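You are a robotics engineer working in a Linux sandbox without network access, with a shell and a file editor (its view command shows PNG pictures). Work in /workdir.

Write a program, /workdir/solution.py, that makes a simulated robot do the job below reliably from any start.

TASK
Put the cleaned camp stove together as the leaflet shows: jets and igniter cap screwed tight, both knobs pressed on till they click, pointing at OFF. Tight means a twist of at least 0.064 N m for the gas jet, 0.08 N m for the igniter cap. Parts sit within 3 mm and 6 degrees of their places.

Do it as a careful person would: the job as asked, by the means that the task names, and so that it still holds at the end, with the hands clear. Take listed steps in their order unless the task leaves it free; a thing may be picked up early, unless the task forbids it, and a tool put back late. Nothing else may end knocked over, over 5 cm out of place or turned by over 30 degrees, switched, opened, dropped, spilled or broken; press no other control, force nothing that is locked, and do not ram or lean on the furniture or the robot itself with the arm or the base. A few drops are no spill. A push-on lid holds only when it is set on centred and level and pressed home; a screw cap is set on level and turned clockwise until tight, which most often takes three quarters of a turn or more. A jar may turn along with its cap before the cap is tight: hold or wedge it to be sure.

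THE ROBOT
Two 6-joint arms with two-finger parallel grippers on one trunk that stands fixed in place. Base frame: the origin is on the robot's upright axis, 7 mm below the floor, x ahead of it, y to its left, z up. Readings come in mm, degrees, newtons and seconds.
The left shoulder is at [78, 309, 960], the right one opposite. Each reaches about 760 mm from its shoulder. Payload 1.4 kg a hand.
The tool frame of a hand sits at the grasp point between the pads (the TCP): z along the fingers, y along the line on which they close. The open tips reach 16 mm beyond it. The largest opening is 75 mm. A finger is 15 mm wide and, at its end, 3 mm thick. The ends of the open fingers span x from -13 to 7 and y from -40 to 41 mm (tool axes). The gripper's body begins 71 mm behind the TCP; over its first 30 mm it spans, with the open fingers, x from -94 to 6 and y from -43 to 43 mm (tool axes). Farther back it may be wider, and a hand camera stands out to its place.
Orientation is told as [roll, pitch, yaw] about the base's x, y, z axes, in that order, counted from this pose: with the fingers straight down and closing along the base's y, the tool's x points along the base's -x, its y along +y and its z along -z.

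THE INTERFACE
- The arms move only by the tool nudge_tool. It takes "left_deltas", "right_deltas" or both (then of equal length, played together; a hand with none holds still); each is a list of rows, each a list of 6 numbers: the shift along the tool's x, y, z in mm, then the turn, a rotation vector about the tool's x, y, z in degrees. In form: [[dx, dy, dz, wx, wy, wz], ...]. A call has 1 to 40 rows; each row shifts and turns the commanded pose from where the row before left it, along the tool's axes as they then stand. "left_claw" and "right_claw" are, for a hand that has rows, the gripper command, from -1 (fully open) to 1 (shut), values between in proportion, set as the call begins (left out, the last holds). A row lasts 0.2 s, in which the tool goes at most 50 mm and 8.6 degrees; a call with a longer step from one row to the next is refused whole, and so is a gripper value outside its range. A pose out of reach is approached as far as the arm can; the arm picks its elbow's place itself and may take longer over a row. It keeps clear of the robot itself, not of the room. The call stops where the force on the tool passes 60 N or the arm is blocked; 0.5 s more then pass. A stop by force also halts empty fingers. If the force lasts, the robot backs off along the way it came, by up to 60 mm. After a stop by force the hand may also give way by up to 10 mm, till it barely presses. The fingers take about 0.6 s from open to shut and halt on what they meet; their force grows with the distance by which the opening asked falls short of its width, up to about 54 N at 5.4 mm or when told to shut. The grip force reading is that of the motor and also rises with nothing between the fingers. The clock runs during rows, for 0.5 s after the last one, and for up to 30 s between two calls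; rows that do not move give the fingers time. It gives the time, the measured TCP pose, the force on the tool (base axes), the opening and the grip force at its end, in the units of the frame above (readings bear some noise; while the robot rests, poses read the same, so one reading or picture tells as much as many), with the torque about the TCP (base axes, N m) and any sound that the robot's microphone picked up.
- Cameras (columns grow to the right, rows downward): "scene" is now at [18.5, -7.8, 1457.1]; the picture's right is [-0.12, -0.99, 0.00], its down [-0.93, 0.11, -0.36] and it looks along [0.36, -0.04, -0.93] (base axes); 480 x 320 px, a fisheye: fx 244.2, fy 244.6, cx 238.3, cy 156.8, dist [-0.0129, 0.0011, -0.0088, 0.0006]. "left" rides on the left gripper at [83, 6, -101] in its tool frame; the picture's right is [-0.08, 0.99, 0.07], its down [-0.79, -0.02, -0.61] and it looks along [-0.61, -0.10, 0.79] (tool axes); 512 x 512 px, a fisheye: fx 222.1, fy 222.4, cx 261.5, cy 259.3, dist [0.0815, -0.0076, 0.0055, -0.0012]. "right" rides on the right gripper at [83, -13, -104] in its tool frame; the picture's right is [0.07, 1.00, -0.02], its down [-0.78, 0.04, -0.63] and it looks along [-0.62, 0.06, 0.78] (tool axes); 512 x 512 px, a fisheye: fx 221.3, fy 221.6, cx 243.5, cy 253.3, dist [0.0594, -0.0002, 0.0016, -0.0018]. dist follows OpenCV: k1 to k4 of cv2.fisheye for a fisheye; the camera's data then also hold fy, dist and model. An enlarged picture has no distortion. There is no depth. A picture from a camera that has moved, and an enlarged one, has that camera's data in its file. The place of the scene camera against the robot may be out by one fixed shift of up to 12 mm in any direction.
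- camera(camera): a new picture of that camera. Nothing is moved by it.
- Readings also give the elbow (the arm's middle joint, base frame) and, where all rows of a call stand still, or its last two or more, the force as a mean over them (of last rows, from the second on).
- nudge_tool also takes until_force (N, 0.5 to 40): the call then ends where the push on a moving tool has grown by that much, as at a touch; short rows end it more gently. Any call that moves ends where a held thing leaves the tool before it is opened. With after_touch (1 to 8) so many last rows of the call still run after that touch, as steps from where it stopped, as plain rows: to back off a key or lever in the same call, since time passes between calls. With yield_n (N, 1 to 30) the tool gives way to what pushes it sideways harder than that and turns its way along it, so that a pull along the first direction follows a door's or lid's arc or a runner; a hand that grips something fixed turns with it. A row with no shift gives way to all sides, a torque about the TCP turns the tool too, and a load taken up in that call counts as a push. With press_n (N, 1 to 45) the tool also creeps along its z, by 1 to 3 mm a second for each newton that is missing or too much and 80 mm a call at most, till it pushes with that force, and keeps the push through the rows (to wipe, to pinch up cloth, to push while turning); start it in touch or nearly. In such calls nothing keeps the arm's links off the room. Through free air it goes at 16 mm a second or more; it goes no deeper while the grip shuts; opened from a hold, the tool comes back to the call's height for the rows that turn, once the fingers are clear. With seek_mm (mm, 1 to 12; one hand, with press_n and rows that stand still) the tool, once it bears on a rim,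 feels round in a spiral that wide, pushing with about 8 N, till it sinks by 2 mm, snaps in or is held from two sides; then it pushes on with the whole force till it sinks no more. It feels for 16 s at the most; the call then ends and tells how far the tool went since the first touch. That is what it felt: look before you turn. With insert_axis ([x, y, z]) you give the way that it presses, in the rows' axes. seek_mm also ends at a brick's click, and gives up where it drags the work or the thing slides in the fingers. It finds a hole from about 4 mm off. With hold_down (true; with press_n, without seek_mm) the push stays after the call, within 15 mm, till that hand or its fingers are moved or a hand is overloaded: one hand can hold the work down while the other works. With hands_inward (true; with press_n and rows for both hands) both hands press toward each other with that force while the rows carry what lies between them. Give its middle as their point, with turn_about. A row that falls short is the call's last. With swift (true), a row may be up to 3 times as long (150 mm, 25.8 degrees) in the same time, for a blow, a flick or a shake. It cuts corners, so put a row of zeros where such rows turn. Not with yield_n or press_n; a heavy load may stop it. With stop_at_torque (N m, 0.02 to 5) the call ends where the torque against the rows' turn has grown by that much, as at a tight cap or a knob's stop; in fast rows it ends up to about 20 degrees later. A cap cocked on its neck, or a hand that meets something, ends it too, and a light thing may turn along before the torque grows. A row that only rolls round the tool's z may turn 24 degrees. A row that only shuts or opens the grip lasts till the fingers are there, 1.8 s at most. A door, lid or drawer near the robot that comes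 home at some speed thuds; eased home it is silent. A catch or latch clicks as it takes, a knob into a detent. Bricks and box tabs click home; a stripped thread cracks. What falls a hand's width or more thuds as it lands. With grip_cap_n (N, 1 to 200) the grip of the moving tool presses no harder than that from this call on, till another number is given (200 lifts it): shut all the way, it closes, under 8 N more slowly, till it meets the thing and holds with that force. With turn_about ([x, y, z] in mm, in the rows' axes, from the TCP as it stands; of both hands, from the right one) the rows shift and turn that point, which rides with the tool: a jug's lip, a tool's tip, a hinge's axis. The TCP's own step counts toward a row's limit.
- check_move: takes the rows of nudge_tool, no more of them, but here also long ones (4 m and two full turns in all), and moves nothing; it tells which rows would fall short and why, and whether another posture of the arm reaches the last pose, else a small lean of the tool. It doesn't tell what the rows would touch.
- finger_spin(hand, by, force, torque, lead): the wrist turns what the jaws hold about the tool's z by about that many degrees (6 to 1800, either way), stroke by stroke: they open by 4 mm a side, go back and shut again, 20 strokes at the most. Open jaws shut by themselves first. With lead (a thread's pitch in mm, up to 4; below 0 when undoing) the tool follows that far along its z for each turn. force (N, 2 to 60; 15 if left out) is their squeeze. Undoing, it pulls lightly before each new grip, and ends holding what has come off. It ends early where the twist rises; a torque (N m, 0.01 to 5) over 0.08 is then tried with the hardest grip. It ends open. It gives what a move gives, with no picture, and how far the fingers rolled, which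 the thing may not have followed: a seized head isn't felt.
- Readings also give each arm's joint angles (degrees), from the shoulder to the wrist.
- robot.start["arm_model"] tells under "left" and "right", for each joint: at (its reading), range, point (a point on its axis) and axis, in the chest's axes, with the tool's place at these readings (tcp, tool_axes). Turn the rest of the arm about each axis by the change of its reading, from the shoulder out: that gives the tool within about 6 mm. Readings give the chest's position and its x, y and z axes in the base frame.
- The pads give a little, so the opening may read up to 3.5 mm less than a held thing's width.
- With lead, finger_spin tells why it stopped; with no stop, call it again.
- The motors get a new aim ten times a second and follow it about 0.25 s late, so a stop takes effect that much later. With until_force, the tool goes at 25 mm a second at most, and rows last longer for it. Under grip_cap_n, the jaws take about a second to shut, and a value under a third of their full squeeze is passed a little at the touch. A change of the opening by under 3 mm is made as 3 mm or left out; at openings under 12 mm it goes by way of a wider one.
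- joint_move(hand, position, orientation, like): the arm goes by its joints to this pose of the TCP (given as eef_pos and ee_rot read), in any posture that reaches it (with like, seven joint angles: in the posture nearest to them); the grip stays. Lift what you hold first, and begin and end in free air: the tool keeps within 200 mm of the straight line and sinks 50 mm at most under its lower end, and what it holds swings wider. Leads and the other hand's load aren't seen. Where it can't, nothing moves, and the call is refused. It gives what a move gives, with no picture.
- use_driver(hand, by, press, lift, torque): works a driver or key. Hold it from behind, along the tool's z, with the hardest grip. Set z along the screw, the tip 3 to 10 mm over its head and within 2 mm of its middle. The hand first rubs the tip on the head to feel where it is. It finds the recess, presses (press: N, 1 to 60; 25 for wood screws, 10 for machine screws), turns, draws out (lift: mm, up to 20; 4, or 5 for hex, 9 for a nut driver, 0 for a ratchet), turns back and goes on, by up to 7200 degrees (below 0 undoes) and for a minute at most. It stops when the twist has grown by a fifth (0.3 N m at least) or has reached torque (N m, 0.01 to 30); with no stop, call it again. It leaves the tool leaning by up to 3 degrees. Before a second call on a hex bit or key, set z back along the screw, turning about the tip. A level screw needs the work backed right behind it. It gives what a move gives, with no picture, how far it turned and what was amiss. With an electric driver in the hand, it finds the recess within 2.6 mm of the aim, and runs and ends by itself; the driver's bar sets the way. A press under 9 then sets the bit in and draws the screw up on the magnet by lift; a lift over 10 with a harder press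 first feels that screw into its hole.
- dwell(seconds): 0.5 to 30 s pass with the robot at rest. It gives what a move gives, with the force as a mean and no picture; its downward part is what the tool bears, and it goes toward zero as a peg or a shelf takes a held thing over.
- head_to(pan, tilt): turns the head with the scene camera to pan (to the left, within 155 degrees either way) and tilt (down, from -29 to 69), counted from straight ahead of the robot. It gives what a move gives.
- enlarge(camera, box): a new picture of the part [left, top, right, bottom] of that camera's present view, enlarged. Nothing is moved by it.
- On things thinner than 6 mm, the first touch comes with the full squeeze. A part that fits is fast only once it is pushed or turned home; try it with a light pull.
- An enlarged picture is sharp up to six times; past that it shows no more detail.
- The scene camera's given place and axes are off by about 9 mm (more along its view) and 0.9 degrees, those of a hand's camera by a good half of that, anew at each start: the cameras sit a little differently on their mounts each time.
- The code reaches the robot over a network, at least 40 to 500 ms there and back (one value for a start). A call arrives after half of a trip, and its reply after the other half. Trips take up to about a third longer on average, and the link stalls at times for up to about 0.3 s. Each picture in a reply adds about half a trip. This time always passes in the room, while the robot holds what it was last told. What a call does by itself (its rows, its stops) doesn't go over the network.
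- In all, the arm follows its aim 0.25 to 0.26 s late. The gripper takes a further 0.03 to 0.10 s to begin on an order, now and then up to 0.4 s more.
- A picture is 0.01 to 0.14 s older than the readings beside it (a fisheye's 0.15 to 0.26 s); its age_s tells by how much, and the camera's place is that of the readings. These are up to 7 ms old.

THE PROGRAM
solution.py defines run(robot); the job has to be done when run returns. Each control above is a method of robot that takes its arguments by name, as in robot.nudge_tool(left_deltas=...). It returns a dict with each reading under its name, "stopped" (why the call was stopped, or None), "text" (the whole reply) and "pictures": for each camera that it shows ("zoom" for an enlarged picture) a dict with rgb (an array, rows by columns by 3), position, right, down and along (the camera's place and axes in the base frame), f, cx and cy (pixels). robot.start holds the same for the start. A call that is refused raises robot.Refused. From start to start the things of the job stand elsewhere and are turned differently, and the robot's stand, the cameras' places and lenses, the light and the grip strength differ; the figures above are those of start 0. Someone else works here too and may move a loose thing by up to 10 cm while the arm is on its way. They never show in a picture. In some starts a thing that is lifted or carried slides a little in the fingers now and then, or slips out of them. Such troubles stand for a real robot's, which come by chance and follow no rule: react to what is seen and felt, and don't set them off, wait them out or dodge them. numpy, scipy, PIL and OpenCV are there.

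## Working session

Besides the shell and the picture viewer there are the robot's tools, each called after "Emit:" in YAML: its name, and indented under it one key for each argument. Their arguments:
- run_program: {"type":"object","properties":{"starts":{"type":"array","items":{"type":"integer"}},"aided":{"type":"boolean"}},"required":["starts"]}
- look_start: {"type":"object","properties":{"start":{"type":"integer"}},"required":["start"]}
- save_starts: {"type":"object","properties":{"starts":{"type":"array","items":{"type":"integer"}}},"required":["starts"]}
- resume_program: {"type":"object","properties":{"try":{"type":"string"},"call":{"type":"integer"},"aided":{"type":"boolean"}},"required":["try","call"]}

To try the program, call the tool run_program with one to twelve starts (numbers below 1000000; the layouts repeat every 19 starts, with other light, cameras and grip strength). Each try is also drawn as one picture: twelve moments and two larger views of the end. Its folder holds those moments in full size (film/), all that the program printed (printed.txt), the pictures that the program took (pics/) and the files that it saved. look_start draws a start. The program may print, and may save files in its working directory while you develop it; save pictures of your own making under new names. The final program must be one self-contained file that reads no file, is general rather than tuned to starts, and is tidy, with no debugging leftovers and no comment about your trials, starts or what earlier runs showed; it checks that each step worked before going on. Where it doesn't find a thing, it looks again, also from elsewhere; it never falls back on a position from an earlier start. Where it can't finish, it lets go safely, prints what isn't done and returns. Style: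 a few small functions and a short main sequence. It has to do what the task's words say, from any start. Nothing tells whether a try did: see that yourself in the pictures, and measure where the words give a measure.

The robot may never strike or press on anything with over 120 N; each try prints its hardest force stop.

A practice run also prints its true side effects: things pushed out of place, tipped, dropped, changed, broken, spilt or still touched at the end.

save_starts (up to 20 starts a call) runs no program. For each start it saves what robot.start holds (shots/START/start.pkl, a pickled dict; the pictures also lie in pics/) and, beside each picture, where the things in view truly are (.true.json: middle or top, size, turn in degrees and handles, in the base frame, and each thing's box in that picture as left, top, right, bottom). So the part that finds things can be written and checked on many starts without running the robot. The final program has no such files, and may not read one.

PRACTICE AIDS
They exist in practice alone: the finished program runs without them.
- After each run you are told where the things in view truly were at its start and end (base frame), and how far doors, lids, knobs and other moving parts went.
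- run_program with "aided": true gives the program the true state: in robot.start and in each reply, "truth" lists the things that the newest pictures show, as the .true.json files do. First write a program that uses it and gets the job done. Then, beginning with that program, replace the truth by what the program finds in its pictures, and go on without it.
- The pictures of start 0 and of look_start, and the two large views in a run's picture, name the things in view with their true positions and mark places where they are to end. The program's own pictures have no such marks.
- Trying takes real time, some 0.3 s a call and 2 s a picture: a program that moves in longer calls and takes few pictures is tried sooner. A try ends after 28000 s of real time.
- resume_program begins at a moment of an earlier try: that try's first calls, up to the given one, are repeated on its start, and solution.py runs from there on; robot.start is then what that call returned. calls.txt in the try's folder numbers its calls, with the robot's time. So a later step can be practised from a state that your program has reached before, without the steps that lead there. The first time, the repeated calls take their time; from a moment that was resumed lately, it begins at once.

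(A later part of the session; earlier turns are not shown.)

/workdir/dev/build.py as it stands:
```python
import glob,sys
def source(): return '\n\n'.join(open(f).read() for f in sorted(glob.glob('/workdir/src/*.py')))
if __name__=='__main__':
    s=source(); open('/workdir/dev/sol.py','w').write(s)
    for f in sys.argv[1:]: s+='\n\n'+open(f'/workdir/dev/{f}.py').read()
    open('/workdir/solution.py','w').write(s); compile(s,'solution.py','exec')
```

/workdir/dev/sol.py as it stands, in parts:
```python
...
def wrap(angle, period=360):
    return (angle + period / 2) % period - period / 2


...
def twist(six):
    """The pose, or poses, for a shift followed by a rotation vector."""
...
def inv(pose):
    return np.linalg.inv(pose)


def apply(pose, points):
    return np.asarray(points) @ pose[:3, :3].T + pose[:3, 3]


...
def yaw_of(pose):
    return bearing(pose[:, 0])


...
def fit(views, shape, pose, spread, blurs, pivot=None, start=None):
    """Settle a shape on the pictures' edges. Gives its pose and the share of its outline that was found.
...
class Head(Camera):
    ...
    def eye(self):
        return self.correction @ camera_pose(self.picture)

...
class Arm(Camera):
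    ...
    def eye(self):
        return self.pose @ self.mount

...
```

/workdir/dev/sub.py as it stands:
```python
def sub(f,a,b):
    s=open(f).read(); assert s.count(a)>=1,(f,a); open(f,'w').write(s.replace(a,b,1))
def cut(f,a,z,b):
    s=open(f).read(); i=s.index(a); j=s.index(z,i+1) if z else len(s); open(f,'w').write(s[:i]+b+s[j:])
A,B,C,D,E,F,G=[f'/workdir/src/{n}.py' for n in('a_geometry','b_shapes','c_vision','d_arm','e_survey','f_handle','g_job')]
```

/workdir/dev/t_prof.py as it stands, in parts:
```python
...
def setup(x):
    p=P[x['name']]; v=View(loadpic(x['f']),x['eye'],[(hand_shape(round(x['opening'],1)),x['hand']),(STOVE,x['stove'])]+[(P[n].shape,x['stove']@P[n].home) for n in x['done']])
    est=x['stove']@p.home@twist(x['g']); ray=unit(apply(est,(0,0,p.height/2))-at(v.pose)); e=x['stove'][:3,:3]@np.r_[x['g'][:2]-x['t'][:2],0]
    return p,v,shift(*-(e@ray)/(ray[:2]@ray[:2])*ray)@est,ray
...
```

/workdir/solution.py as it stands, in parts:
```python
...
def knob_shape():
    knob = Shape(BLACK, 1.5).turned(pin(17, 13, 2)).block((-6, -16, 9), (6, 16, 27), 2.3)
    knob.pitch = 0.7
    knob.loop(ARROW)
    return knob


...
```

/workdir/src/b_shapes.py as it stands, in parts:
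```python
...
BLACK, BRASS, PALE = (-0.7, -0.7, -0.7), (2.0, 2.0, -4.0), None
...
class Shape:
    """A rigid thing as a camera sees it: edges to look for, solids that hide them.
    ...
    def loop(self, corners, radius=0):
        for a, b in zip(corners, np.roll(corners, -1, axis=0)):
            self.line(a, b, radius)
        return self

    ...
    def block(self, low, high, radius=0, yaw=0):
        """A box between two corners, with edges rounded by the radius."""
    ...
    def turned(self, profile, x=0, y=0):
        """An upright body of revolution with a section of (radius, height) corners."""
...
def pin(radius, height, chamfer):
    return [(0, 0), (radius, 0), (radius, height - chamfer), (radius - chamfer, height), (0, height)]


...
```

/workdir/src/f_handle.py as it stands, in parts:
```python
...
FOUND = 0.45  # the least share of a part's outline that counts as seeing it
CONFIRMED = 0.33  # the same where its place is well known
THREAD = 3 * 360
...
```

View /tmp/m.png

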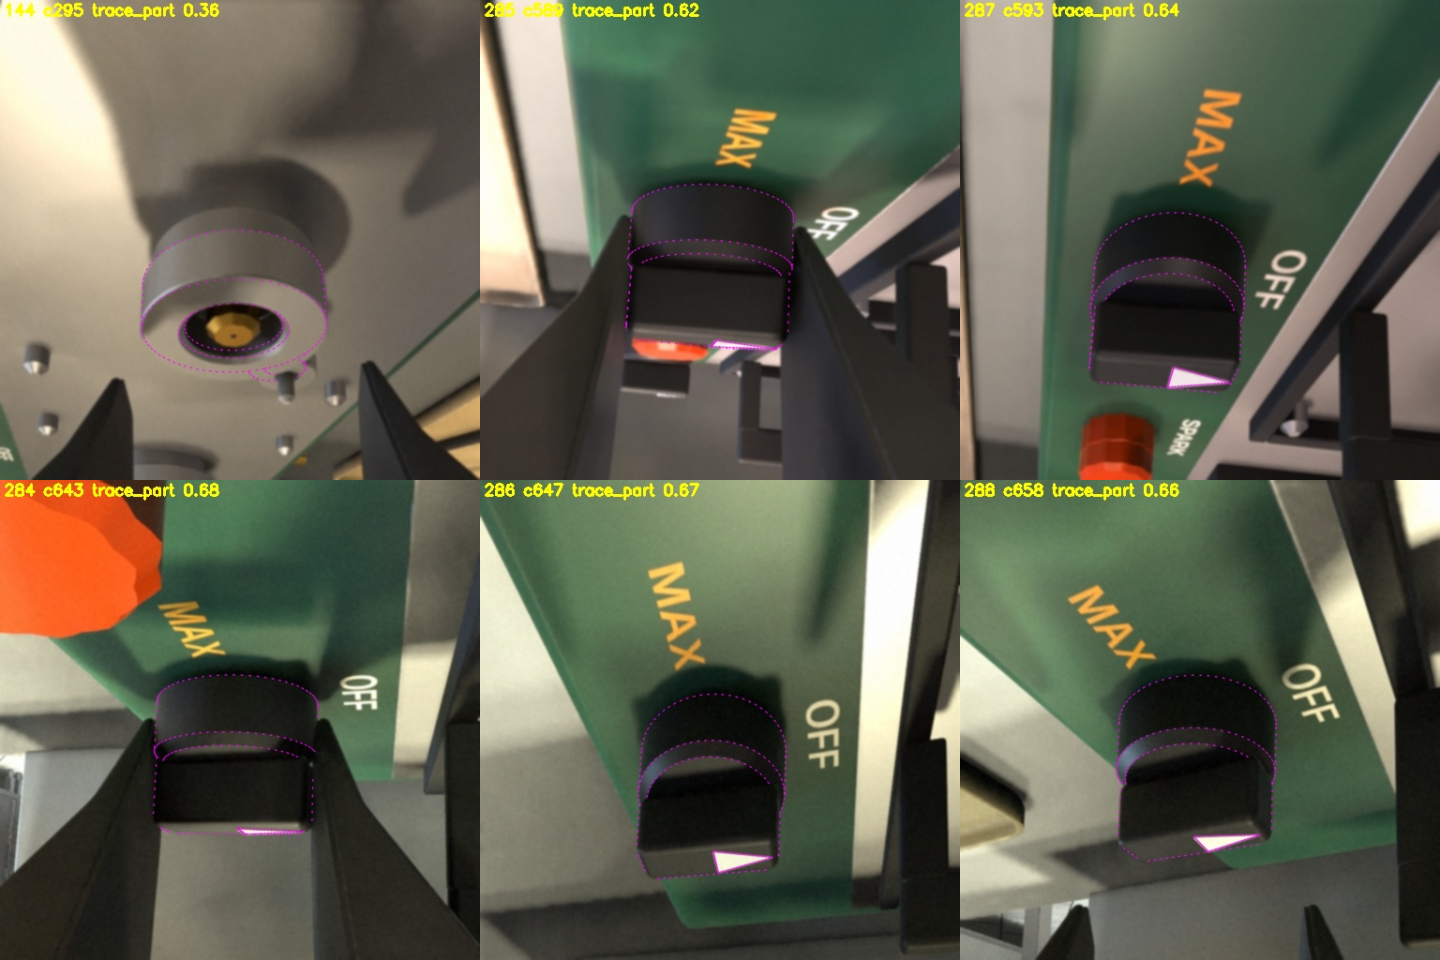

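```bash
cd /workdir/dev; cat > t_knob.py <<'E'
from t_prof import *
X=[x for x in D if 'knob' in x['name'] and x['stage'] in('lowered','LEFT')]
S=[]
for x in X:
    p,v,T,ray=setup(x); T=x['stove']@p.home@twist(np.r_[x['g'][:3],0,0,wrap(x['t'][3])]); S.append((v,T))
def knob(q):
    az,a0,a1,aw,w,l,top,r,h,c=q
    k=Shape(BLACK,1.5).turned(pin(17,h,c)).block((-w,-l,9),(w,l,top),r); k.pitch=.7
    return k.loop(np.array([(-aw,a0,az),(aw,a0,az),(0,a1,az)]))
def ev(q):
    k=knob(q); r=[]
    for v,T in S:
        Q,s=fit([v],k,T,(3,3,3,1,1,8),(1,.5,.25),apply(T,(0,0,13))); r.append((yaw_of(inv(T)@Q),s))
    r=np.array(r); return np.array([np.sqrt((r[:,0]**2).mean()),np.abs(r[:,0]).max(),100*r[:,1].mean()])
if __name__=='__main__':
    q=np.array(eval(sys.argv[1]),float); print(ev(q))
    Q=[q+s*np.eye(len(q))[i] for i in range(len(q)) for s in (-.3,.3)]
    R=Pool(2).map(ev,Q)
    for i,n in enumerate('az a0 a1 aw w l top r h c'.split()): print(n,R[2*i],R[2*i+1])
E
time OMP_NUM_THREADS=1 python3 t_knob.py "[27,2,15,4,6,16,27,2.3,13,2]"
```

```text
[ 0.67  3.04 68.9 ]
az [ 0.65  2.28 65.55] [ 0.61  1.84 69.18]
a0 [ 0.7   2.96 68.66] [ 0.68  3.26 68.79]
a1 [ 0.67  3.3  68.9 ] [ 0.66  2.89 68.8 ]
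aw [ 0.67  3.19 68.51] [ 0.69  3.15 68.64]
w [ 0.95  2.86 68.49] [ 1.13  3.53 68.37]
l [ 0.86  4.14 68.68] [ 0.98  3.55 68.65]
top [ 0.48  1.73 68.87] [ 0.87  5.53 65.66]
r [ 0.91  3.85 68.87] [ 0.7   3.4  68.86]
h [ 0.53  2.5  68.61] [ 0.86  4.17 68.  ]
c [ 0.75  3.74 66.35] [ 0.61  2.95 67.29]
real	0m22.301s
user	0m38.103s
sys	0m0.255s
```

```bash
cd /workdir/dev; OMP_NUM_THREADS=1 python3 t_knob.py "[27.05,2,15,4,6,16,26.8,2.3,12.9,2]"
```

```text
[ 0.47  1.36 69.07]
az [ 0.86  3.41 68.54] [ 1.01  2.75 68.72]
a0 [ 0.47  1.51 68.99] [ 0.54  1.29 68.78]
a1 [ 0.49  1.9  69.12] [ 0.46  1.26 68.92]
aw [ 0.45  1.27 68.73] [ 0.47  1.27 68.78]
w [ 1.06  2.64 68.46] [ 0.74  2.26 68.68]
l [ 0.92  3.16 68.84] [ 0.63  1.83 68.83]
top [ 0.73  1.82 68.67] [ 0.62  2.84 68.96]
r [ 0.53  2.18 69.11] [ 0.73  2.05 68.9 ]
h [ 0.53  1.27 68.41] [ 0.56  2.56 68.51]
c [ 0.56  2.   66.68] [ 0.46  1.21 67.29]
```

```bash
cd /workdir; PYTHONPATH=dev python3 - <<'E'
from sub import *
sub(B,'pin(17, 13, 2)).block((-6, -16, 9), (6, 16, 27), 2.3)','pin(17, 12.85, 2)).block((-6, -16, 9), (6, 16, 26.75), 2.3)')
sub(F,'CONFIRMED = 0.33','CONFIRMED = 0.27')
E
python3 dev/build.py x_dev x_a; python3 -m pyflakes solution.py 2>&1 | head; grep -n "above" src/f_handle.py | head -20
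```

```text
python3.13: No module named pyflakes
193:    """How far the part is from its home: aside, above, and in degrees of tilt or turn."""
277:    """Bring the held part down on a pose from so high above it, and press it on lightly."""
309:        aside, above, askew = misplacement(bench, part)
311:        if aside < play and above < max(part.rest + 1.7, 3) and askew < 3:
```

Emit:
run_program:
  starts: [76,59,15,78,80,85,86,91,95,58,60,62]
  aided: true

```text
start 76: the program ran to its end; ended at 1692 s after 779 calls; force stops 0; side effects: none; picture: runs/040_start76/film.png
truly, at the start (base frame, mm): camp stove middle [572.0, -49.0, 795.0], turned 13.0 degrees; small burner head middle [567.0, 199.0, 772.0], turned -14.0 degrees; small flame ring middle [473.0, 224.0, 773.0], turned 39.0 degrees; small burner cap middle [457.0, 306.0, 770.0], turned 98.0 degrees; pan support middle [689.0, 214.0, 789.0], turned 104.0 degrees; large burner head middle [528.0, -342.0, 772.0], turned 40.0 degrees; large flame ring middle [444.0, -347.0, 773.0], turned -77.0 degrees; large burner cap middle [418.0, -458.0, 770.0], turned 165.0 degrees; pan support middle [657.0, -346.0, 789.0], turned -174.0 degrees; gas jet middle [535.0, 154.0, 770.0], turned -117.0 degrees; gas knob middle [458.0, 129.0, 775.0], turned -42.0 degrees; gas knob middle [419.0, -276.0, 775.0], turned 147.0 degrees; igniter cap middle [532.0, 295.0, 772.0], turned -23.0 degrees; beige parts tray middle [560.0, -370.0, 764.0], turned -92.0 degrees; beige parts tray middle [594.0, 232.0, 764.0], turned -85.0 degrees
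truly, at the end (base frame, mm): camp stove middle [539.0, -49.0, 795.0], turned 13.0 degrees; small burner head middle [457.0, -45.0, 817.0], turned 13.0 degrees; small flame ring middle [454.0, -50.0, 832.0], turned -32.0 degrees; small burner cap middle [455.0, -50.0, 845.0], turned -14.0 degrees; pan support middle [454.0, -49.0, 834.0], turned 13.0 degrees; large burner head middle [617.0, -9.0, 817.0], turned 12.0 degrees; large flame ring middle [615.0, -13.0, 832.0], turned -41.0 degrees; large burner cap middle [616.0, -12.0, 845.0], turned 151.0 degrees; pan support middle [614.0, -12.0, 834.0], turned -167.0 degrees; gas knob middle [478.0, -153.0, 820.0], turned 12.0 degrees; gas knob middle [638.0, -116.0, 820.0], turned 12.0 degrees; igniter cap middle [558.0, -134.0, 817.0], turned -13.0 degrees; beige parts tray middle [560.0, -370.0, 764.0], turned -92.0 degrees

start 59: the program ran to its end; ended at 1493 s after 822 calls; force stops 0; side effects: none; picture: runs/040_start59/film.png
truly, at the start (base frame, mm): camp stove middle [641.0, -65.0, 781.0], turned -162.0 degrees; small burner head middle [584.0, 240.0, 759.0], turned 65.0 degrees; small flame ring middle [514.0, 200.0, 759.0], turned -112.0 degrees; small burner cap middle [504.0, 296.0, 756.0], turned -90.0 degrees; pan support middle [717.0, 229.0, 775.0], turned 98.0 degrees; large burner head middle [558.0, -351.0, 759.0], turned -29.0 degrees; large flame ring middle [479.0, -447.0, 759.0], turned 29.0 degrees; large burner cap middle [480.0, -373.0, 756.0], turned -5.0 degrees; pan support middle [696.0, -362.0, 775.0], turned -85.0 degrees; gas knob middle [518.0, 134.0, 762.0], turned -89.0 degrees; gas jet middle [542.0, -277.0, 756.0], turned -20.0 degrees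; gas knob middle [479.0, -265.0, 762.0], turned -165.0 degrees; igniter cap middle [552.0, 295.0, 758.0], turned -57.0 degrees
truly, at the end (base frame, mm): camp stove middle [646.0, -75.0, 781.0], turned -172.0 degrees; small burner head middle [726.0, -85.0, 804.0], turned -172.0 degrees; small flame ring middle [729.0, -81.0, 818.0], turned 173.0 degrees; small burner cap middle [729.0, -81.0, 831.0], turned -148.0 degrees; pan support middle [567.0, -104.0, 820.0], turned 8.0 degrees; large burner head middle [564.0, -108.0, 804.0], turned -172.0 degrees; large flame ring middle [567.0, -105.0, 818.0], turned 96.0 degrees; large burner cap middle [566.0, -105.0, 831.0], turned 31.0 degrees; pan support middle [729.0, -81.0, 820.0], turned -82.0 degrees; gas knob middle [715.0, 23.0, 807.0], turned -173.0 degrees; gas knob middle [553.0, 0.0, 807.0], turned -171.0 degrees; igniter cap middle [634.0, 12.0, 803.0], turned -84.0 degrees; beige parts tray middle [609.0, -364.0, 750.0], turned -88.0 degrees

start 15: the program ran to its end; ended at 1661 s after 977 calls; force stops 0; side effects: none; picture: runs/040_start15/film.png
truly, at the start (base frame, mm): camp stove middle [613.0, -76.0, 781.0], turned -177.0 degrees; small burner head middle [548.0, 233.0, 758.0], turned 50.0 degrees; small flame ring middle [462.0, 311.0, 759.0], turned 96.0 degrees; small burner cap middle [488.0, 199.0, 756.0], turned 91.0 degrees; pan support middle [688.0, 232.0, 775.0], turned -161.0 degrees; large burner head middle [526.0, -345.0, 758.0], turned -129.0 degrees; large flame ring middle [431.0, -343.0, 759.0], turned -172.0 degrees; large burner cap middle [460.0, -415.0, 756.0], turned -52.0 degrees; pan support middle [650.0, -343.0, 775.0], turned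 -108.0 degrees; gas knob middle [492.0, 130.0, 761.0], turned 49.0 degrees; gas jet middle [512.0, -288.0, 756.0], turned 105.0 degrees; gas knob middle [432.0, -275.0, 761.0], turned -113.0 degrees; igniter cap middle [581.0, 289.0, 758.0], turned -100.0 degrees
truly, at the end (base frame, mm): camp stove middle [616.0, -88.0, 781.0], turned 175.0 degrees; small burner head middle [691.0, -118.0, 803.0], turned 174.0 degrees; small flame ring middle [695.0, -114.0, 818.0], turned -29.0 degrees; small burner cap middle [694.0, -114.0, 831.0], turned 51.0 degrees; pan support middle [532.0, -98.0, 820.0], turned 175.0 degrees; large burner head middle [529.0, -101.0, 803.0], turned 175.0 degrees; large flame ring middle [532.0, -98.0, 818.0], turned -134.0 degrees; large burner cap middle [531.0, -98.0, 831.0], turned -15.0 degrees; pan support middle [695.0, -114.0, 820.0], turned -95.0 degrees; gas knob middle [706.0, -8.0, 807.0], turned 174.0 degrees; gas knob middle [543.0, 7.0, 807.0], turned 175.0 degrees; igniter cap middle [624.0, -1.0, 803.0], turned -131.0 degrees; beige parts tray middle [574.0, -358.0, 750.0], turned -93.0 degrees

start 78: the program ran to its end; ended at 122 s after 65 calls; force stops 0; side effects: none; picture: runs/040_start78/film.png
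truly, at the start (base frame, mm): camp stove middle [641.0, -65.0, 781.0], turned -162.0 degrees; small burner head middle [584.0, 240.0, 759.0], turned 65.0 degrees; small flame ring middle [514.0, 200.0, 759.0], turned -112.0 degrees; small burner cap middle [504.0, 296.0, 756.0], turned -90.0 degrees; pan support middle [717.0, 229.0, 775.0], turned 98.0 degrees; large burner head middle [558.0, -351.0, 759.0], turned -29.0 degrees; large flame ring middle [479.0, -447.0, 759.0], turned 29.0 degrees; large burner cap middle [480.0, -373.0, 756.0], turned -5.0 degrees; pan support middle [696.0, -362.0, 775.0], turned -85.0 degrees; gas jet middle [595.0, 141.0, 756.0], turned -27.0 degrees; gas knob middle [518.0, 134.0, 762.0], turned -89.0 degrees; gas jet middle [542.0, -277.0, 756.0], turned -20.0 degrees; gas knob middle [479.0, -265.0, 762.0], turned -165.0 degrees; igniter cap middle [552.0, 295.0, 758.0], turned -57.0 degrees; beige parts tray middle [609.0, -364.0, 750.0], turned -88.0 degrees
truly, at the end (base frame, mm): camp stove middle [530.0, -145.0, 786.0], turned -167.0 degrees; small burner head middle [584.0, 240.0, 759.0], turned 65.0 degrees; small flame ring middle [514.0, 200.0, 759.0], turned -112.0 degrees; small burner cap middle [504.0, 296.0, 756.0], turned -90.0 degrees; pan support middle [717.0, 229.0, 775.0], turned 98.0 degrees; large burner head middle [559.0, -352.0, 759.0], turned -29.0 degrees; large flame ring middle [479.0, -448.0, 759.0], turned 30.0 degrees; large burner cap middle [480.0, -374.0, 756.0], turned -5.0 degrees; pan support middle [696.0, -362.0, 775.0], turned -85.0 degrees; gas jet middle [595.0, 141.0, 756.0], turned -27.0 degrees; gas knob middle [518.0, 134.0, 762.0], turned -89.0 degrees; gas jet middle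 [542.0, -279.0, 756.0], turned -20.0 degrees; gas knob middle [473.0, -323.0, 765.0], turned -174.0 degrees; igniter cap middle [552.0, 295.0, 758.0], turned -57.0 degrees; beige parts tray middle [610.0, -366.0, 750.0], turned -88.0 degrees
Stopped because stopped in row 4 (right hand): the held thing left the tool; the commanded pose is now the measured one. Not put on: small gas jet, large gas jet, small burner head, large burner head, small flame ring, large flame ring, small burner cap, large burner cap, small pan support, large pan support, igniter cap, small gas knob, large gas knob.

start 80: the program ran to its end; ended at 1330 s after 777 calls; force stops 0; side effects: none; picture: runs/040_start80/film.png
truly, at the start (base frame, mm): camp stove middle [538.0, 92.0, 789.0], turned 1.0 degrees; small burner head middle [464.0, 335.0, 767.0], turned 14.0 degrees; small flame ring middle [369.0, 429.0, 767.0], turned -147.0 degrees; small burner cap middle [402.0, 323.0, 764.0], turned 111.0 degrees; pan support middle [610.0, 326.0, 783.0], turned -84.0 degrees; large burner head middle [503.0, -223.0, 767.0], turned 14.0 degrees; large flame ring middle [421.0, -315.0, 767.0], turned -117.0 degrees; large burner cap middle [386.0, -238.0, 764.0], turned 162.0 degrees; pan support middle [608.0, -243.0, 783.0], turned -9.0 degrees; gas jet middle [461.0, 257.0, 764.0], turned 114.0 degrees; gas knob middle [369.0, 282.0, 770.0], turned -91.0 degrees; gas jet middle [462.0, -152.0, 764.0], turned -42.0 degrees; gas knob middle [409.0, -184.0, 770.0], turned -26.0 degrees; igniter cap middle [485.0, 429.0, 766.0], turned 13.0 degrees; beige parts tray middle [530.0, -247.0, 758.0], turned -86.0 degrees; beige parts tray middle [512.0, 362.0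, 758.0], turned -87.0 degrees
truly, at the end (base frame, mm): camp stove middle [520.0, 94.0, 789.0], turned 3.0 degrees; small burner head middle [441.0, 112.0, 812.0], turned 4.0 degrees; small flame ring middle [437.0, 107.0, 826.0], turned -126.0 degrees; small burner cap middle [437.0, 107.0, 839.0], turned 102.0 degrees; pan support middle [600.0, 118.0, 828.0], turned -86.0 degrees; large burner head middle [603.0, 120.0, 812.0], turned 3.0 degrees; large flame ring middle [601.0, 118.0, 826.0], turned 12.0 degrees; large burner cap middle [601.0, 118.0, 839.0], turned -139.0 degrees; pan support middle [437.0, 107.0, 828.0], turned 4.0 degrees; gas knob middle [607.0, 12.0, 815.0], turned 5.0 degrees; gas knob middle [444.0, 2.0, 815.0], turned 2.0 degrees; igniter cap middle [525.0, 7.0, 811.0], turned -3.0 degrees; beige parts tray middle [512.0, 362.0, 758.0], turned -87.0 degrees; beige parts tray middle [530.0, -247.0, 758.0], turned -86.0 degrees

start 85: the program ran to its end; ended at 1340 s after 750 calls; force stops 0; side effects: none; picture: runs/040_start85/film.png
truly, at the start (base frame, mm): camp stove middle [537.0, 55.0, 789.0], turned 179.0 degrees; small burner head middle [493.0, 328.0, 766.0], turned 19.0 degrees; small flame ring middle [431.0, 342.0, 767.0], turned 164.0 degrees; small burner cap middle [403.0, 422.0, 763.0], turned -68.0 degrees; pan support middle [628.0, 325.0, 783.0], turned 89.0 degrees; large burner head middle [467.0, -224.0, 766.0], turned 89.0 degrees; large flame ring middle [392.0, -266.0, 767.0], turned -159.0 degrees; large burner cap middle [396.0, -186.0, 763.0], turned 6.0 degrees; pan support middle [613.0, -244.0, 783.0], turned 58.0 degrees; gas jet middle [514.0, 271.0, 764.0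], turned 7.0 degrees; gas knob middle [399.0, 276.0, 769.0], turned -123.0 degrees; gas jet middle [480.0, -153.0, 764.0], turned 116.0 degrees; gas knob middle [409.0, -119.0, 769.0], turned 106.0 degrees; igniter cap middle [513.0, 423.0, 766.0], turned -70.0 degrees; beige parts tray middle [529.0, -238.0, 758.0], turned -101.0 degrees; beige parts tray middle [540.0, 362.0, 758.0], turned -91.0 degrees
truly, at the end (base frame, mm): camp stove middle [527.0, 54.0, 789.0], turned 178.0 degrees; small burner head middle [606.0, 29.0, 811.0], turned 178.0 degrees; small flame ring middle [609.0, 33.0, 826.0], turned -178.0 degrees; small burner cap middle [611.0, 33.0, 838.0], turned -90.0 degrees; pan support middle [609.0, 33.0, 828.0], turned 88.0 degrees; large burner head middle [442.0, 36.0, 811.0], turned 179.0 degrees; large flame ring middle [445.0, 39.0, 826.0], turned -119.0 degrees; large burner cap middle [446.0, 39.0, 838.0], turned 47.0 degrees; pan support middle [445.0, 38.0, 828.0], turned 89.0 degrees; gas knob middle [612.0, 139.0, 814.0], turned 180.0 degrees; gas knob middle [448.0, 144.0, 814.0], turned 178.0 degrees; igniter cap middle [530.0, 142.0, 811.0], turned -140.0 degrees; beige parts tray middle [540.0, 362.0, 758.0], turned -91.0 degrees; beige parts tray middle [529.0, -238.0, 758.0], turned -101.0 degrees
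truly, parts that move: mash mill crank turns from 0 (shut) to 360 (open) degrees: -0 at the start, -0 to -0 on the way, -0 at the end

start 86: the program ran to its end; ended at 1497 s after 821 calls; force stops 0; side effects: none; picture: runs/040_start86/film.png
truly, at the start (base frame, mm): camp stove middle [624.0, -59.0, 793.0], turned 1.0 degrees; small burner head middle [514.0, 254.0, 771.0], turned -8.0 degrees; small flame ring middle [432.0, 335.0, 771.0], turned 110.0 degrees; small burner cap middle [451.0, 270.0, 768.0], turned 175.0 degrees; pan support middle [650.0, 238.0, 787.0], turned -117.0 degrees; large burner head middle [572.0, -327.0, 771.0], turned -2.0 degrees; large flame ring middle [485.0, -314.0, 771.0], turned 71.0 degrees; large burner cap middle [496.0, -394.0, 768.0], turned -122.0 degrees; pan support middle [685.0, -337.0, 787.0], turned -12.0 degrees; gas jet middle [535.0, 189.0, 768.0], turned 22.0 degrees; gas knob middle [453.0, 175.0, 774.0], turned 49.0 degrees; gas knob middle [470.0, -237.0, 774.0], turned -153.0 degrees; igniter cap middle [515.0, 321.0, 770.0], turned 138.0 degrees; beige parts tray middle [574.0, 255.0, 762.0], turned -92.0 degrees; beige parts tray middle [600.0, -332.0, 762.0], turned -91.0 degrees
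truly, at the end (base frame, mm): camp stove middle [625.0, -67.0, 793.0], turned -1.0 degrees; small burner head middle [546.0, -43.0, 816.0], turned 0.0 degrees; small flame ring middle [542.0, -47.0, 830.0], turned 104.0 degrees; small burner cap middle [543.0, -47.0, 843.0], turned 147.0 degrees; pan support middle [543.0, -47.0, 832.0], turned -91.0 degrees; large burner head middle [709.0, -47.0, 816.0], turned -1.0 degrees; large flame ring middle [706.0, -50.0, 830.0], turned 92.0 degrees; large burner cap middle [706.0, -50.0, 843.0], turned -90.0 degrees; pan support middle [706.0, -50.0, 832.0], turned -1.0 degrees; gas knob middle [541.0, -153.0, 819.0], turned -1.0 degrees; gas knob middle [705.0, -156.0, 819.0], turned 1.0 degrees; igniter cap middle [623.0, -155.0, 815.0], turned 40.0 degrees; beige parts tray middle [600.0, -332.0, 762.0], turned -91.0 degrees; beige parts tray middle [574.0, 255.0, 762.0], turned -92.0 degrees

start 91: the program ran to its end; ended at 1875 s after 978 calls; force stops 0; side effects: none; picture: runs/040_start91/film.png
truly, at the start (base frame, mm): camp stove middle [613.0, -76.0, 781.0], turned -177.0 degrees; small burner head middle [548.0, 233.0, 758.0], turned 50.0 degrees; small flame ring middle [462.0, 311.0, 759.0], turned 96.0 degrees; small burner cap middle [488.0, 199.0, 756.0], turned 91.0 degrees; pan support middle [688.0, 232.0, 775.0], turned -161.0 degrees; large burner head middle [526.0, -345.0, 758.0], turned -129.0 degrees; large flame ring middle [431.0, -343.0, 759.0], turned -172.0 degrees; large burner cap middle [460.0, -415.0, 756.0], turned -52.0 degrees; pan support middle [650.0, -343.0, 775.0], turned -108.0 degrees; gas jet middle [589.0, 117.0, 756.0], turned 7.0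 degrees; gas knob middle [492.0, 130.0, 761.0], turned 49.0 degrees; gas jet middle [512.0, -288.0, 756.0], turned 105.0 degrees; gas knob middle [432.0, -275.0, 761.0], turned -113.0 degrees; igniter cap middle [581.0, 289.0, 758.0], turned -100.0 degrees; beige parts tray middle [574.0, -358.0, 750.0], turned -93.0 degrees
truly, at the end (base frame, mm): camp stove middle [623.0, -74.0, 781.0], turned 160.0 degrees; small burner head middle [688.0, -122.0, 803.0], turned 160.0 degrees; small flame ring middle [693.0, -119.0, 818.0], turned -63.0 degrees; small burner cap middle [693.0, -118.0, 831.0], turned -36.0 degrees; pan support middle [539.0, -63.0, 820.0], turned 160.0 degrees; large burner head middle [535.0, -65.0, 803.0], turned 161.0 degrees; large flame ring middle [539.0, -63.0, 818.0], turned -150.0 degrees; large burner cap middle [539.0, -62.0, 831.0], turned -30.0 degrees; pan support middle [693.0, -119.0, 820.0], turned -110.0 degrees; gas knob middle [730.0, -21.0, 807.0], turned 160.0 degrees; gas knob middle [576.0, 36.0, 807.0], turned 160.0 degrees; igniter cap middle [653.0, 8.0, 803.0], turned -147.0 degrees; beige parts tray middle [574.0, -358.0, 750.0], turned -93.0 degrees

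start 95: the program ran to its end; ended at 1663 s after 947 calls; force stops 0; side effects: none; picture: runs/040_start95/film.png
truly, at the start (base frame, mm): camp stove middle [572.0, -49.0, 795.0], turned 13.0 degrees; small burner head middle [567.0, 199.0, 772.0], turned -14.0 degrees; small flame ring middle [473.0, 224.0, 773.0], turned 39.0 degrees; small burner cap middle [457.0, 306.0, 770.0], turned 98.0 degrees; pan support middle [689.0, 214.0, 789.0], turned 104.0 degrees; large burner head middle [528.0, -342.0, 772.0], turned 40.0 degrees; large flame ring middle [444.0, -347.0, 773.0], turned -77.0 degrees; large burner cap middle [418.0, -458.0, 770.0], turned 165.0 degrees; pan support middle [657.0, -346.0, 789.0], turned -174.0 degrees; gas jet middle [535.0, 154.0, 770.0], turned -117.0 degrees; gas knob middle [458.0, 129.0, 775.0], turned -42.0 degrees; gas jet middle [513.0, -259.0, 770.0], turned 68.0 degrees; gas knob middle [419.0, -276.0, 775.0], turned 147.0 degrees; igniter cap middle [532.0, 295.0, 772.0], turned -23.0 degrees; beige parts tray middle [560.0, -370.0, 764.0], turned -92.0 degrees; beige parts tray middle [594.0, 232.0, 764.0], turned -85.0 degrees
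truly, at the end (base frame, mm): camp stove middle [533.0, -48.0, 795.0], turned 13.0 degrees; small burner head middle [451.0, -45.0, 817.0], turned 13.0 degrees; small flame ring middle [448.0, -49.0, 832.0], turned -32.0 degrees; small burner cap middle [448.0, -49.0, 844.0], turned 97.0 degrees; pan support middle [448.0, -49.0, 834.0], turned 13.0 degrees; large burner head middle [610.0, -8.0, 817.0], turned 13.0 degrees; large flame ring middle [608.0, -11.0, 832.0], turned -23.0 degrees; large burner cap middle [607.0, -11.0, 844.0], turned 150.0 degrees; pan support middle [608.0, -11.0, 834.0], turned -167.0 degrees; gas knob middle [472.0, -152.0, 820.0], turned 13.0 degrees; gas knob middle [632.0, -115.0, 820.0], turned 14.0 degrees; igniter cap middle [552.0, -133.0, 817.0], turned -25.0 degrees; beige parts tray middle [559.0, -370.0, 764.0], turned -92.0 degrees

start 58: the program ran to its end; ended at 937 s after 556 calls; force stops 0; side effects: none; picture: runs/040_start58/film.png
truly, at the start (base frame, mm): camp stove middle [488.0, -130.0, 795.0], turned -97.0 degrees; small burner head middle [495.0, 184.0, 773.0], turned -21.0 degrees; small flame ring middle [430.0, 273.0, 773.0], turned 86.0 degrees; small burner cap middle [415.0, 177.0, 770.0], turned -113.0 degrees; pan support middle [624.0, 127.0, 789.0], turned 0.0 degrees; large burner head middle [432.0, -443.0, 773.0], turned -115.0 degrees; large flame ring middle [347.0, -427.0, 773.0], turned -103.0 degrees; large burner cap middle [351.0, -515.0, 770.0], turned -76.0 degrees; pan support middle [581.0, -410.0, 789.0], turned 73.0 degrees; gas jet middle [505.0, 84.0, 770.0], turned -151.0 degrees; gas knob middle [426.0, 101.0, 776.0], turned -28.0 degrees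; gas knob middle [385.0, -338.0, 776.0], turned -157.0 degrees; igniter cap middle [507.0, 261.0, 772.0], turned 134.0 degrees; beige parts tray middle [483.0, -444.0, 764.0], turned -97.0 degrees; beige parts tray middle [550.0, 171.0, 764.0], turned -97.0 degrees; camp stove leaflet middle [762.0, -166.0, 1044.0], turned -97.0 degrees
truly, at the end (base frame, mm): camp stove middle [487.0, -130.0, 795.0], turned -97.0 degrees; small burner head middle [519.0, -55.0, 818.0], turned -96.0 degrees; small flame ring middle [516.0, -51.0, 832.0], turned 6.0 degrees; small burner cap middle [517.0, -51.0, 845.0], turned -138.0 degrees; pan support middle [516.0, -50.0, 834.0], turned -7.0 degrees; large burner head middle [499.0, -217.0, 818.0], turned -96.0 degrees; large flame ring middle [495.0, -214.0, 832.0], turned -112.0 degrees; large burner cap middle [496.0, -214.0, 845.0], turned 25.0 degrees; pan support middle [496.0, -213.0, 834.0], turned 83.0 degrees; gas knob middle [410.0, -38.0, 821.0], turned -97.0 degrees; gas knob middle [391.0, -201.0, 821.0], turned -96.0 degrees; igniter cap middle [400.0, -119.0, 817.0], turned 134.0 degrees; beige parts tray middle [483.0, -444.0, 764.0], turned -97.0 degrees

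start 60: the program ran to its end; ended at 1365 s after 635 calls; force stops 0; side effects: none; picture: runs/040_start60/film.png
truly, at the start (base frame, mm): camp stove middle [581.0, -14.0, 786.0], turned -93.0 degrees; small burner head middle [551.0, 266.0, 764.0], turned 75.0 degrees; small flame ring middle [456.0, 352.0, 764.0], turned 78.0 degrees; small burner cap middle [441.0, 285.0, 761.0], turned 79.0 degrees; pan support middle [677.0, 294.0, 780.0], turned -6.0 degrees; large burner head middle [509.0, -333.0, 764.0], turned -65.0 degrees; large flame ring middle [430.0, -295.0, 764.0], turned 116.0 degrees; large burner cap middle [418.0, -385.0, 761.0], turned 60.0 degrees; pan support middle [645.0, -322.0, 780.0], turned 72.0 degrees; gas jet middle [519.0, 224.0, 761.0], turned -73.0 degrees; gas knob middle [438.0, 215.0, 767.0], turned -107.0 degrees; gas jet middle [519.0, -248.0, 761.0], turned 98.0 degrees; gas knob middle [430.0, -232.0, 767.0], turned -122.0 degrees; igniter cap middle [547.0, 357.0, 763.0], turned 129.0 degrees; beige parts tray middle [560.0, -324.0, 755.0], turned -93.0 degrees; beige parts tray middle [590.0, 295.0, 755.0], turned -93.0 degrees
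truly, at the end (base frame, mm): camp stove middle [581.0, -13.0, 786.0], turned -93.0 degrees; small burner head middle [609.0, 63.0, 809.0], turned -95.0 degrees; small flame ring middle [605.0, 67.0, 823.0], turned 62.0 degrees; small burner cap middle [606.0, 67.0, 836.0], turned 57.0 degrees; pan support middle [605.0, 67.0, 825.0], turned -3.0 degrees; large burner head middle [599.0, -99.0, 809.0], turned -93.0 degrees; large flame ring middle [596.0, -96.0, 823.0], turned 116.0 degrees; large burner cap middle [596.0, -95.0, 836.0], turned 80.0 degrees; pan support middle [595.0, -96.0, 825.0], turned 87.0 degrees; gas knob middle [499.0, 74.0, 812.0], turned -94.0 degrees; gas knob middle [489.0, -90.0, 812.0], turned -94.0 degrees; igniter cap middle [494.0, -8.0, 809.0], turned 115.0 degrees; beige parts tray middle [560.0, -324.0, 755.0], turned -93.0 degrees; beige parts tray middle [589.0, 295.0, 755.0], turned -93.0 degrees

start 62: the program ran to its end; ended at 1132 s after 583 calls; force stops 0; side effects: none; picture: runs/040_start62/film.png
truly, at the start (base frame, mm): camp stove middle [510.0, -77.0, 785.0], turned -92.0 degrees; small burner head middle [502.0, 211.0, 763.0], turned 7.0 degrees; small flame ring middle [414.0, 236.0, 763.0], turned 69.0 degrees; small burner cap middle [400.0, 297.0, 760.0], turned -167.0 degrees; pan support middle [603.0, 199.0, 779.0], turned 175.0 degrees; large burner head middle [499.0, -381.0, 763.0], turned 109.0 degrees; large flame ring middle [414.0, -453.0, 763.0], turned 57.0 degrees; large burner cap middle [397.0, -355.0, 760.0], turned 35.0 degrees; pan support middle [627.0, -368.0, 779.0], turned 97.0 degrees; gas jet middle [485.0, 157.0, 760.0], turned 105.0 degrees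; gas knob middle [399.0, 147.0, 766.0], turned 52.0 degrees; gas jet middle [491.0, -308.0, 760.0], turned -32.0 degrees; gas knob middle [391.0, -287.0, 766.0], turned -101.0 degrees; igniter cap middle [504.0, 289.0, 762.0], turned 19.0 degrees; beige parts tray middle [535.0, 232.0, 754.0], turned -92.0 degrees; beige parts tray middle [528.0, -385.0, 754.0], turned -92.0 degrees
truly, at the end (base frame, mm): camp stove middle [509.0, -77.0, 785.0], turned -92.0 degrees; small burner head middle [534.0, 0.0, 808.0], turned -92.0 degrees; small flame ring middle [531.0, 4.0, 822.0], turned 77.0 degrees; small burner cap middle [532.0, 4.0, 835.0], turned 162.0 degrees; pan support middle [530.0, 4.0, 824.0], turned 178.0 degrees; large burner head middle [528.0, -163.0, 808.0], turned -91.0 degrees; large flame ring middle [524.0, -159.0, 822.0], turned 87.0 degrees; large burner cap middle [524.0, -159.0, 835.0], turned 45.0 degrees; pan support middle [525.0, -160.0, 824.0], turned 87.0 degrees; gas knob middle [425.0, 9.0, 811.0], turned -93.0 degrees; gas knob middle [419.0, -155.0, 811.0], turned -93.0 degrees; igniter cap middle [422.0, -73.0, 808.0], turned 19.0 degrees; beige parts tray middle [528.0, -385.0, 754.0], turned -92.0 degrees; beige parts tray middle [535.0, 232.0, 754.0], turned -92.0 degrees
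```

```bash
cd /workdir; dev/S2 040; dev/T 040 | tr '\n' ';'; echo; dev/R 040_start78 40 66 200; grep -h "shove" runs/040_start91/log.txt | sed 's/  */ /g' | cut -c1-100
```

```text
== 040_start15 hovers 21 stopovers 5
[210] TROUBLE the stove is not where it was expected
[558] stopped in row 2 (right hand): the held thing left the tool
[559] TROUBLE stopped in row 2 (right hand): the held thing left the tool
[661] TROUBLE the large pan support sits badly
[899] stopped in row 4 (right hand): the arm was blocked (hand on something outside)
[902] TROUBLE stopped in row 4 (right hand): the arm was blocked (hand on something outside)
== 040_start58 hovers 14 stopovers 0
== 040_start59 hovers 18 stopovers 5
== 040_start60 hovers 16 stopovers 1
== 040_start62 hovers 13 stopovers 2
== 040_start76 hovers 14 stopovers 3
[419] TROUBLE the large flame ring is not where it was expected
== 040_start78 hovers 0 stopovers 0
[62] stopped in row 4 (right hand): the held thing left the tool
[64] stopped in row 8 (right hand): the held thing left the tool
== 040_start80 hovers 15 stopovers 4
[685] TROUBLE the large gas knob sits badly
== 040_start85 hovers 17 stopovers 2
[483] TROUBLE the small pan support is not where it was expected
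== 040_start86 hovers 19 stopovers 3
[731] TROUBLE the small gas knob sits badly
== 040_start91 hovers 17 stopovers 6
[545] TROUBLE the large pan support sits badly
[677] TROUBLE the stove is not where it was expected
[721] TROUBLE the stove is not where it was expected
[814] TROUBLE the small gas knob sits badly
== 040_start95 hovers 27 stopovers 3
[495] TROUBLE the small burner cap is not where it was expected
[751] stopped in row 4 (right hand): the arm was blocked (hand on something outside)
[754] TROUBLE stopped in row 4 (right hand): the arm was blocked (hand on something outside)
[884] TROUBLE the small gas knob does not drop into its place
040_start15 -2 0 0 ;040_start58 0 0 0 ;040_start59 0 0 -1 ;040_start60 0 0 1 ;040_start62 0 0 -1 ;040_start76 0 0 0 ;040_start78 ;040_start80 0 0 0 ;040_start85 0 0 0 ;040_start86 1 0 0 ;040_start91 0 0 1 ;040_start95 0 0 0 ;
[41 t78] fit#20 calibrate 0.67 [-4.42 3.01 2.63 -0.04 0.02 -0.16]
[41 t78] fit#21 mount_by_fingers 0.48 [-4.52 -1.1 0.29 0.11 0.08 0.03]
[42 t84] PULL right [573.21 -104.56 816.96 -0. -25. 40.] [-84. 0. 0.]
[43 t85] stage [-0. 0. -0.] [1.46 -0.1 -0.41]
[44 t89] stage [-0. -0. -0.] [-1.37 -1.22 -3.13]
[45 t89] fit#22 attempt 0.61 [-2.04 1.85 -1.56 0.22 0.11 0.11]
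[49 t96] shove 4 [-3.93 4.1 3.22] F [9.7 -0.4 -4.2] M [0.34 0.18 0.13] lag [1.21 -1.58 1.64 5.8 -0.65 1.16] open 50.8 ff 55.3
[50 t98] shove 5.7 [-5.01 4.72 3.37] F [13.9 1.2 -4.4] M [0.44 0.29 0.19] lag [1.54 -1.7 1.58 9.12 -1.17 1.4] open 50.8 ff 54.7
[51 t100] shove 7.7 [-5.66 5.31 3.29] F [11.9 -0.4 -6.9] M [0.52 0.26 0.18] lag [1.82 -1.8 1.52 11.87 -1.95 1.68] open 50.8 ff 55.3
[52 t102] shove 9.9 [-6.43 5.9 3.34] F [14.4 -0.7 -7.7] M [0.58 0.27 0.21] lag [2.11 -1.88 1.5 14.52 -2.68 1.99] open 50.8 ff 55.1
[53 t103] shove 12.0 [-6.61 6.77 3.82] F [19.1 0.6 -8.] M [0.57 0.39 0.3] lag [2.34 -2.14 1.95 16.8 -3.55 2.27] open 50.8 ff 54.9
[54 t105] shove 14.3 [-7.2 7.18 3.71] F [19.8 0.1 -10.8] M [0.44 0.08 0.07] lag [2.67 -2.27 2. 19.37 -4.21 2.64] open 50.8 ff 54.5
[55 t107] shove 16.4 [-8.01 7.64 3.96] F [19. 1.2 -11.4] M [0.36 -0.21 0.08] lag [2.93 -2.52 2.44 21.47 -5.1 2.88] open 50.8 ff 54.7
[56 t108] shove 18.5 [-11.54 8.63 4.05] F [19.1 0.5 -10.9] M [0.37 -0.35 -0.08] lag [3.06 -2.6 2.62 23.29 -5.93 2.75] open 50.8 ff 55.2
[57 t110] shove 20.3 [-18.67 9.31 4.49] F [22.5 -0.7 -11.4] M [0.55 -0.12 0.] lag [3.06 -2.66 3.06 24.05 -6.88 2.53] open 50.8 ff 55.6
[58 t112] shove 21.4 [-27.08 9.16 4.18] F [20.2 0.8 -11.2] M [0.32 -0.34 -0.09] lag [3.18 -2.47 2.73 25.54 -7.51 2.7] open 50.8 ff 54.8
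[59 t113] shove 22.4 [-37.6 9.31 5.12] F [24.8 1.2 -10.2] M [0.34 -0.25 0.05] lag [3.18 -2.31 2.96 25.41 -8.14 2.82] open 50.8 ff 54.7
[60 t115] shove 23.1 [-49.9 9.33 4.58] F [20.1 0.3 -9.8] M [0.38 -0.34 0.23] lag [3.13 -2.29 3.14 25.6 -8.63 3.32] open 50.6 ff 54.1
[61 t116] shove 23.5 [-63.44 8.41 5.23] F [22.1 -1.6 -9.4] M [0.4 -0.11 0.5] lag [3.26 -2.05 3.24 25.36 -8.29 5.84] open 49.9 ff 50.1
[62 t118] TEXT nudge_tool stopped in row 4 (right hand): the held thing left the tool; the commanded pose is now the measured one
[64 t121] TEXT nudge_tool stopped in row 8 (right hand): the held thing left the tool; the commanded pose is now the measured one
[49 t107] shove 4 [-10.9 2.05 1.11] F [ 5.5 0.1 -1.8] M [ 0.03 -0.19 -0.13] lag [ 0.99 -1.25 0.95 4.
[50 t109] shove 4.6 [-23.6 2.43 1.04] F [ 6.6 0.4 -1.7] M [-0.03 -0.1 -0.06] lag [ 0.94 -1.26 1.06 4
[51 t111] shove 5.0 [-36.49 1.08 0.99] F [ 7.3 0. -1.1] M [-0.01 -0.05 -0.03] lag [ 1.15 -1.26 1.15 
[52 t113] shove 5.3 [-52.2 1.33 1.02] F [ 8.8 1.1 -2.5] M [ 0. -0.02 0.01] lag [ 1.01 -1.03 0.91 4.9
[53 t114] shove 5.2 [-64.97 0.81 0.96] F [ 6.9 1. -1.9] M [ 0.06 0.03 -0.16] lag [ 1.01 -1.11 1.17 4
[953 t1834] shove 4 [11.14 -1.54 1.18 11.42 -3.25 2.2 ] F [-6.4 4.6 4.6] M [-0.08 -0.21 0.08] lag [-
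[955 t1837] shove 4.5 [24.06 -6.06 2.96 26.06 -9.6 2.7 ] F [-6.5 3.7 3.9] M [-0.08 -0.13 0.1 ] lag [
[957 t1841] shove 4.6 [ 42.53 -13.41 5.89 36.09 -15.71 0.34] F [-5.5 3. 4. ] M [-0.08 -0.11 0.05] la
[959 t1844] shove 4.5 [ 59.77 -18.95 7.21 48.22 -20.67 1.46] F [-5.9 4.5 3.1] M [-0.11 -0.16 0.06] l
[961 t1848] shove 4.4 [ 70.72 -24.36 8.92 64.21 -25.38 2.85] F [-7.4 4.6 4. ] M [-0.06 -0.15 0.07] l
[963 t1851] shove 4.5 [ 80.81 -30.67 9.5 70.24 -27.12 3.41] F [-6.4 3.4 4.7] M [-0.04 -0.13 0.03] la
```

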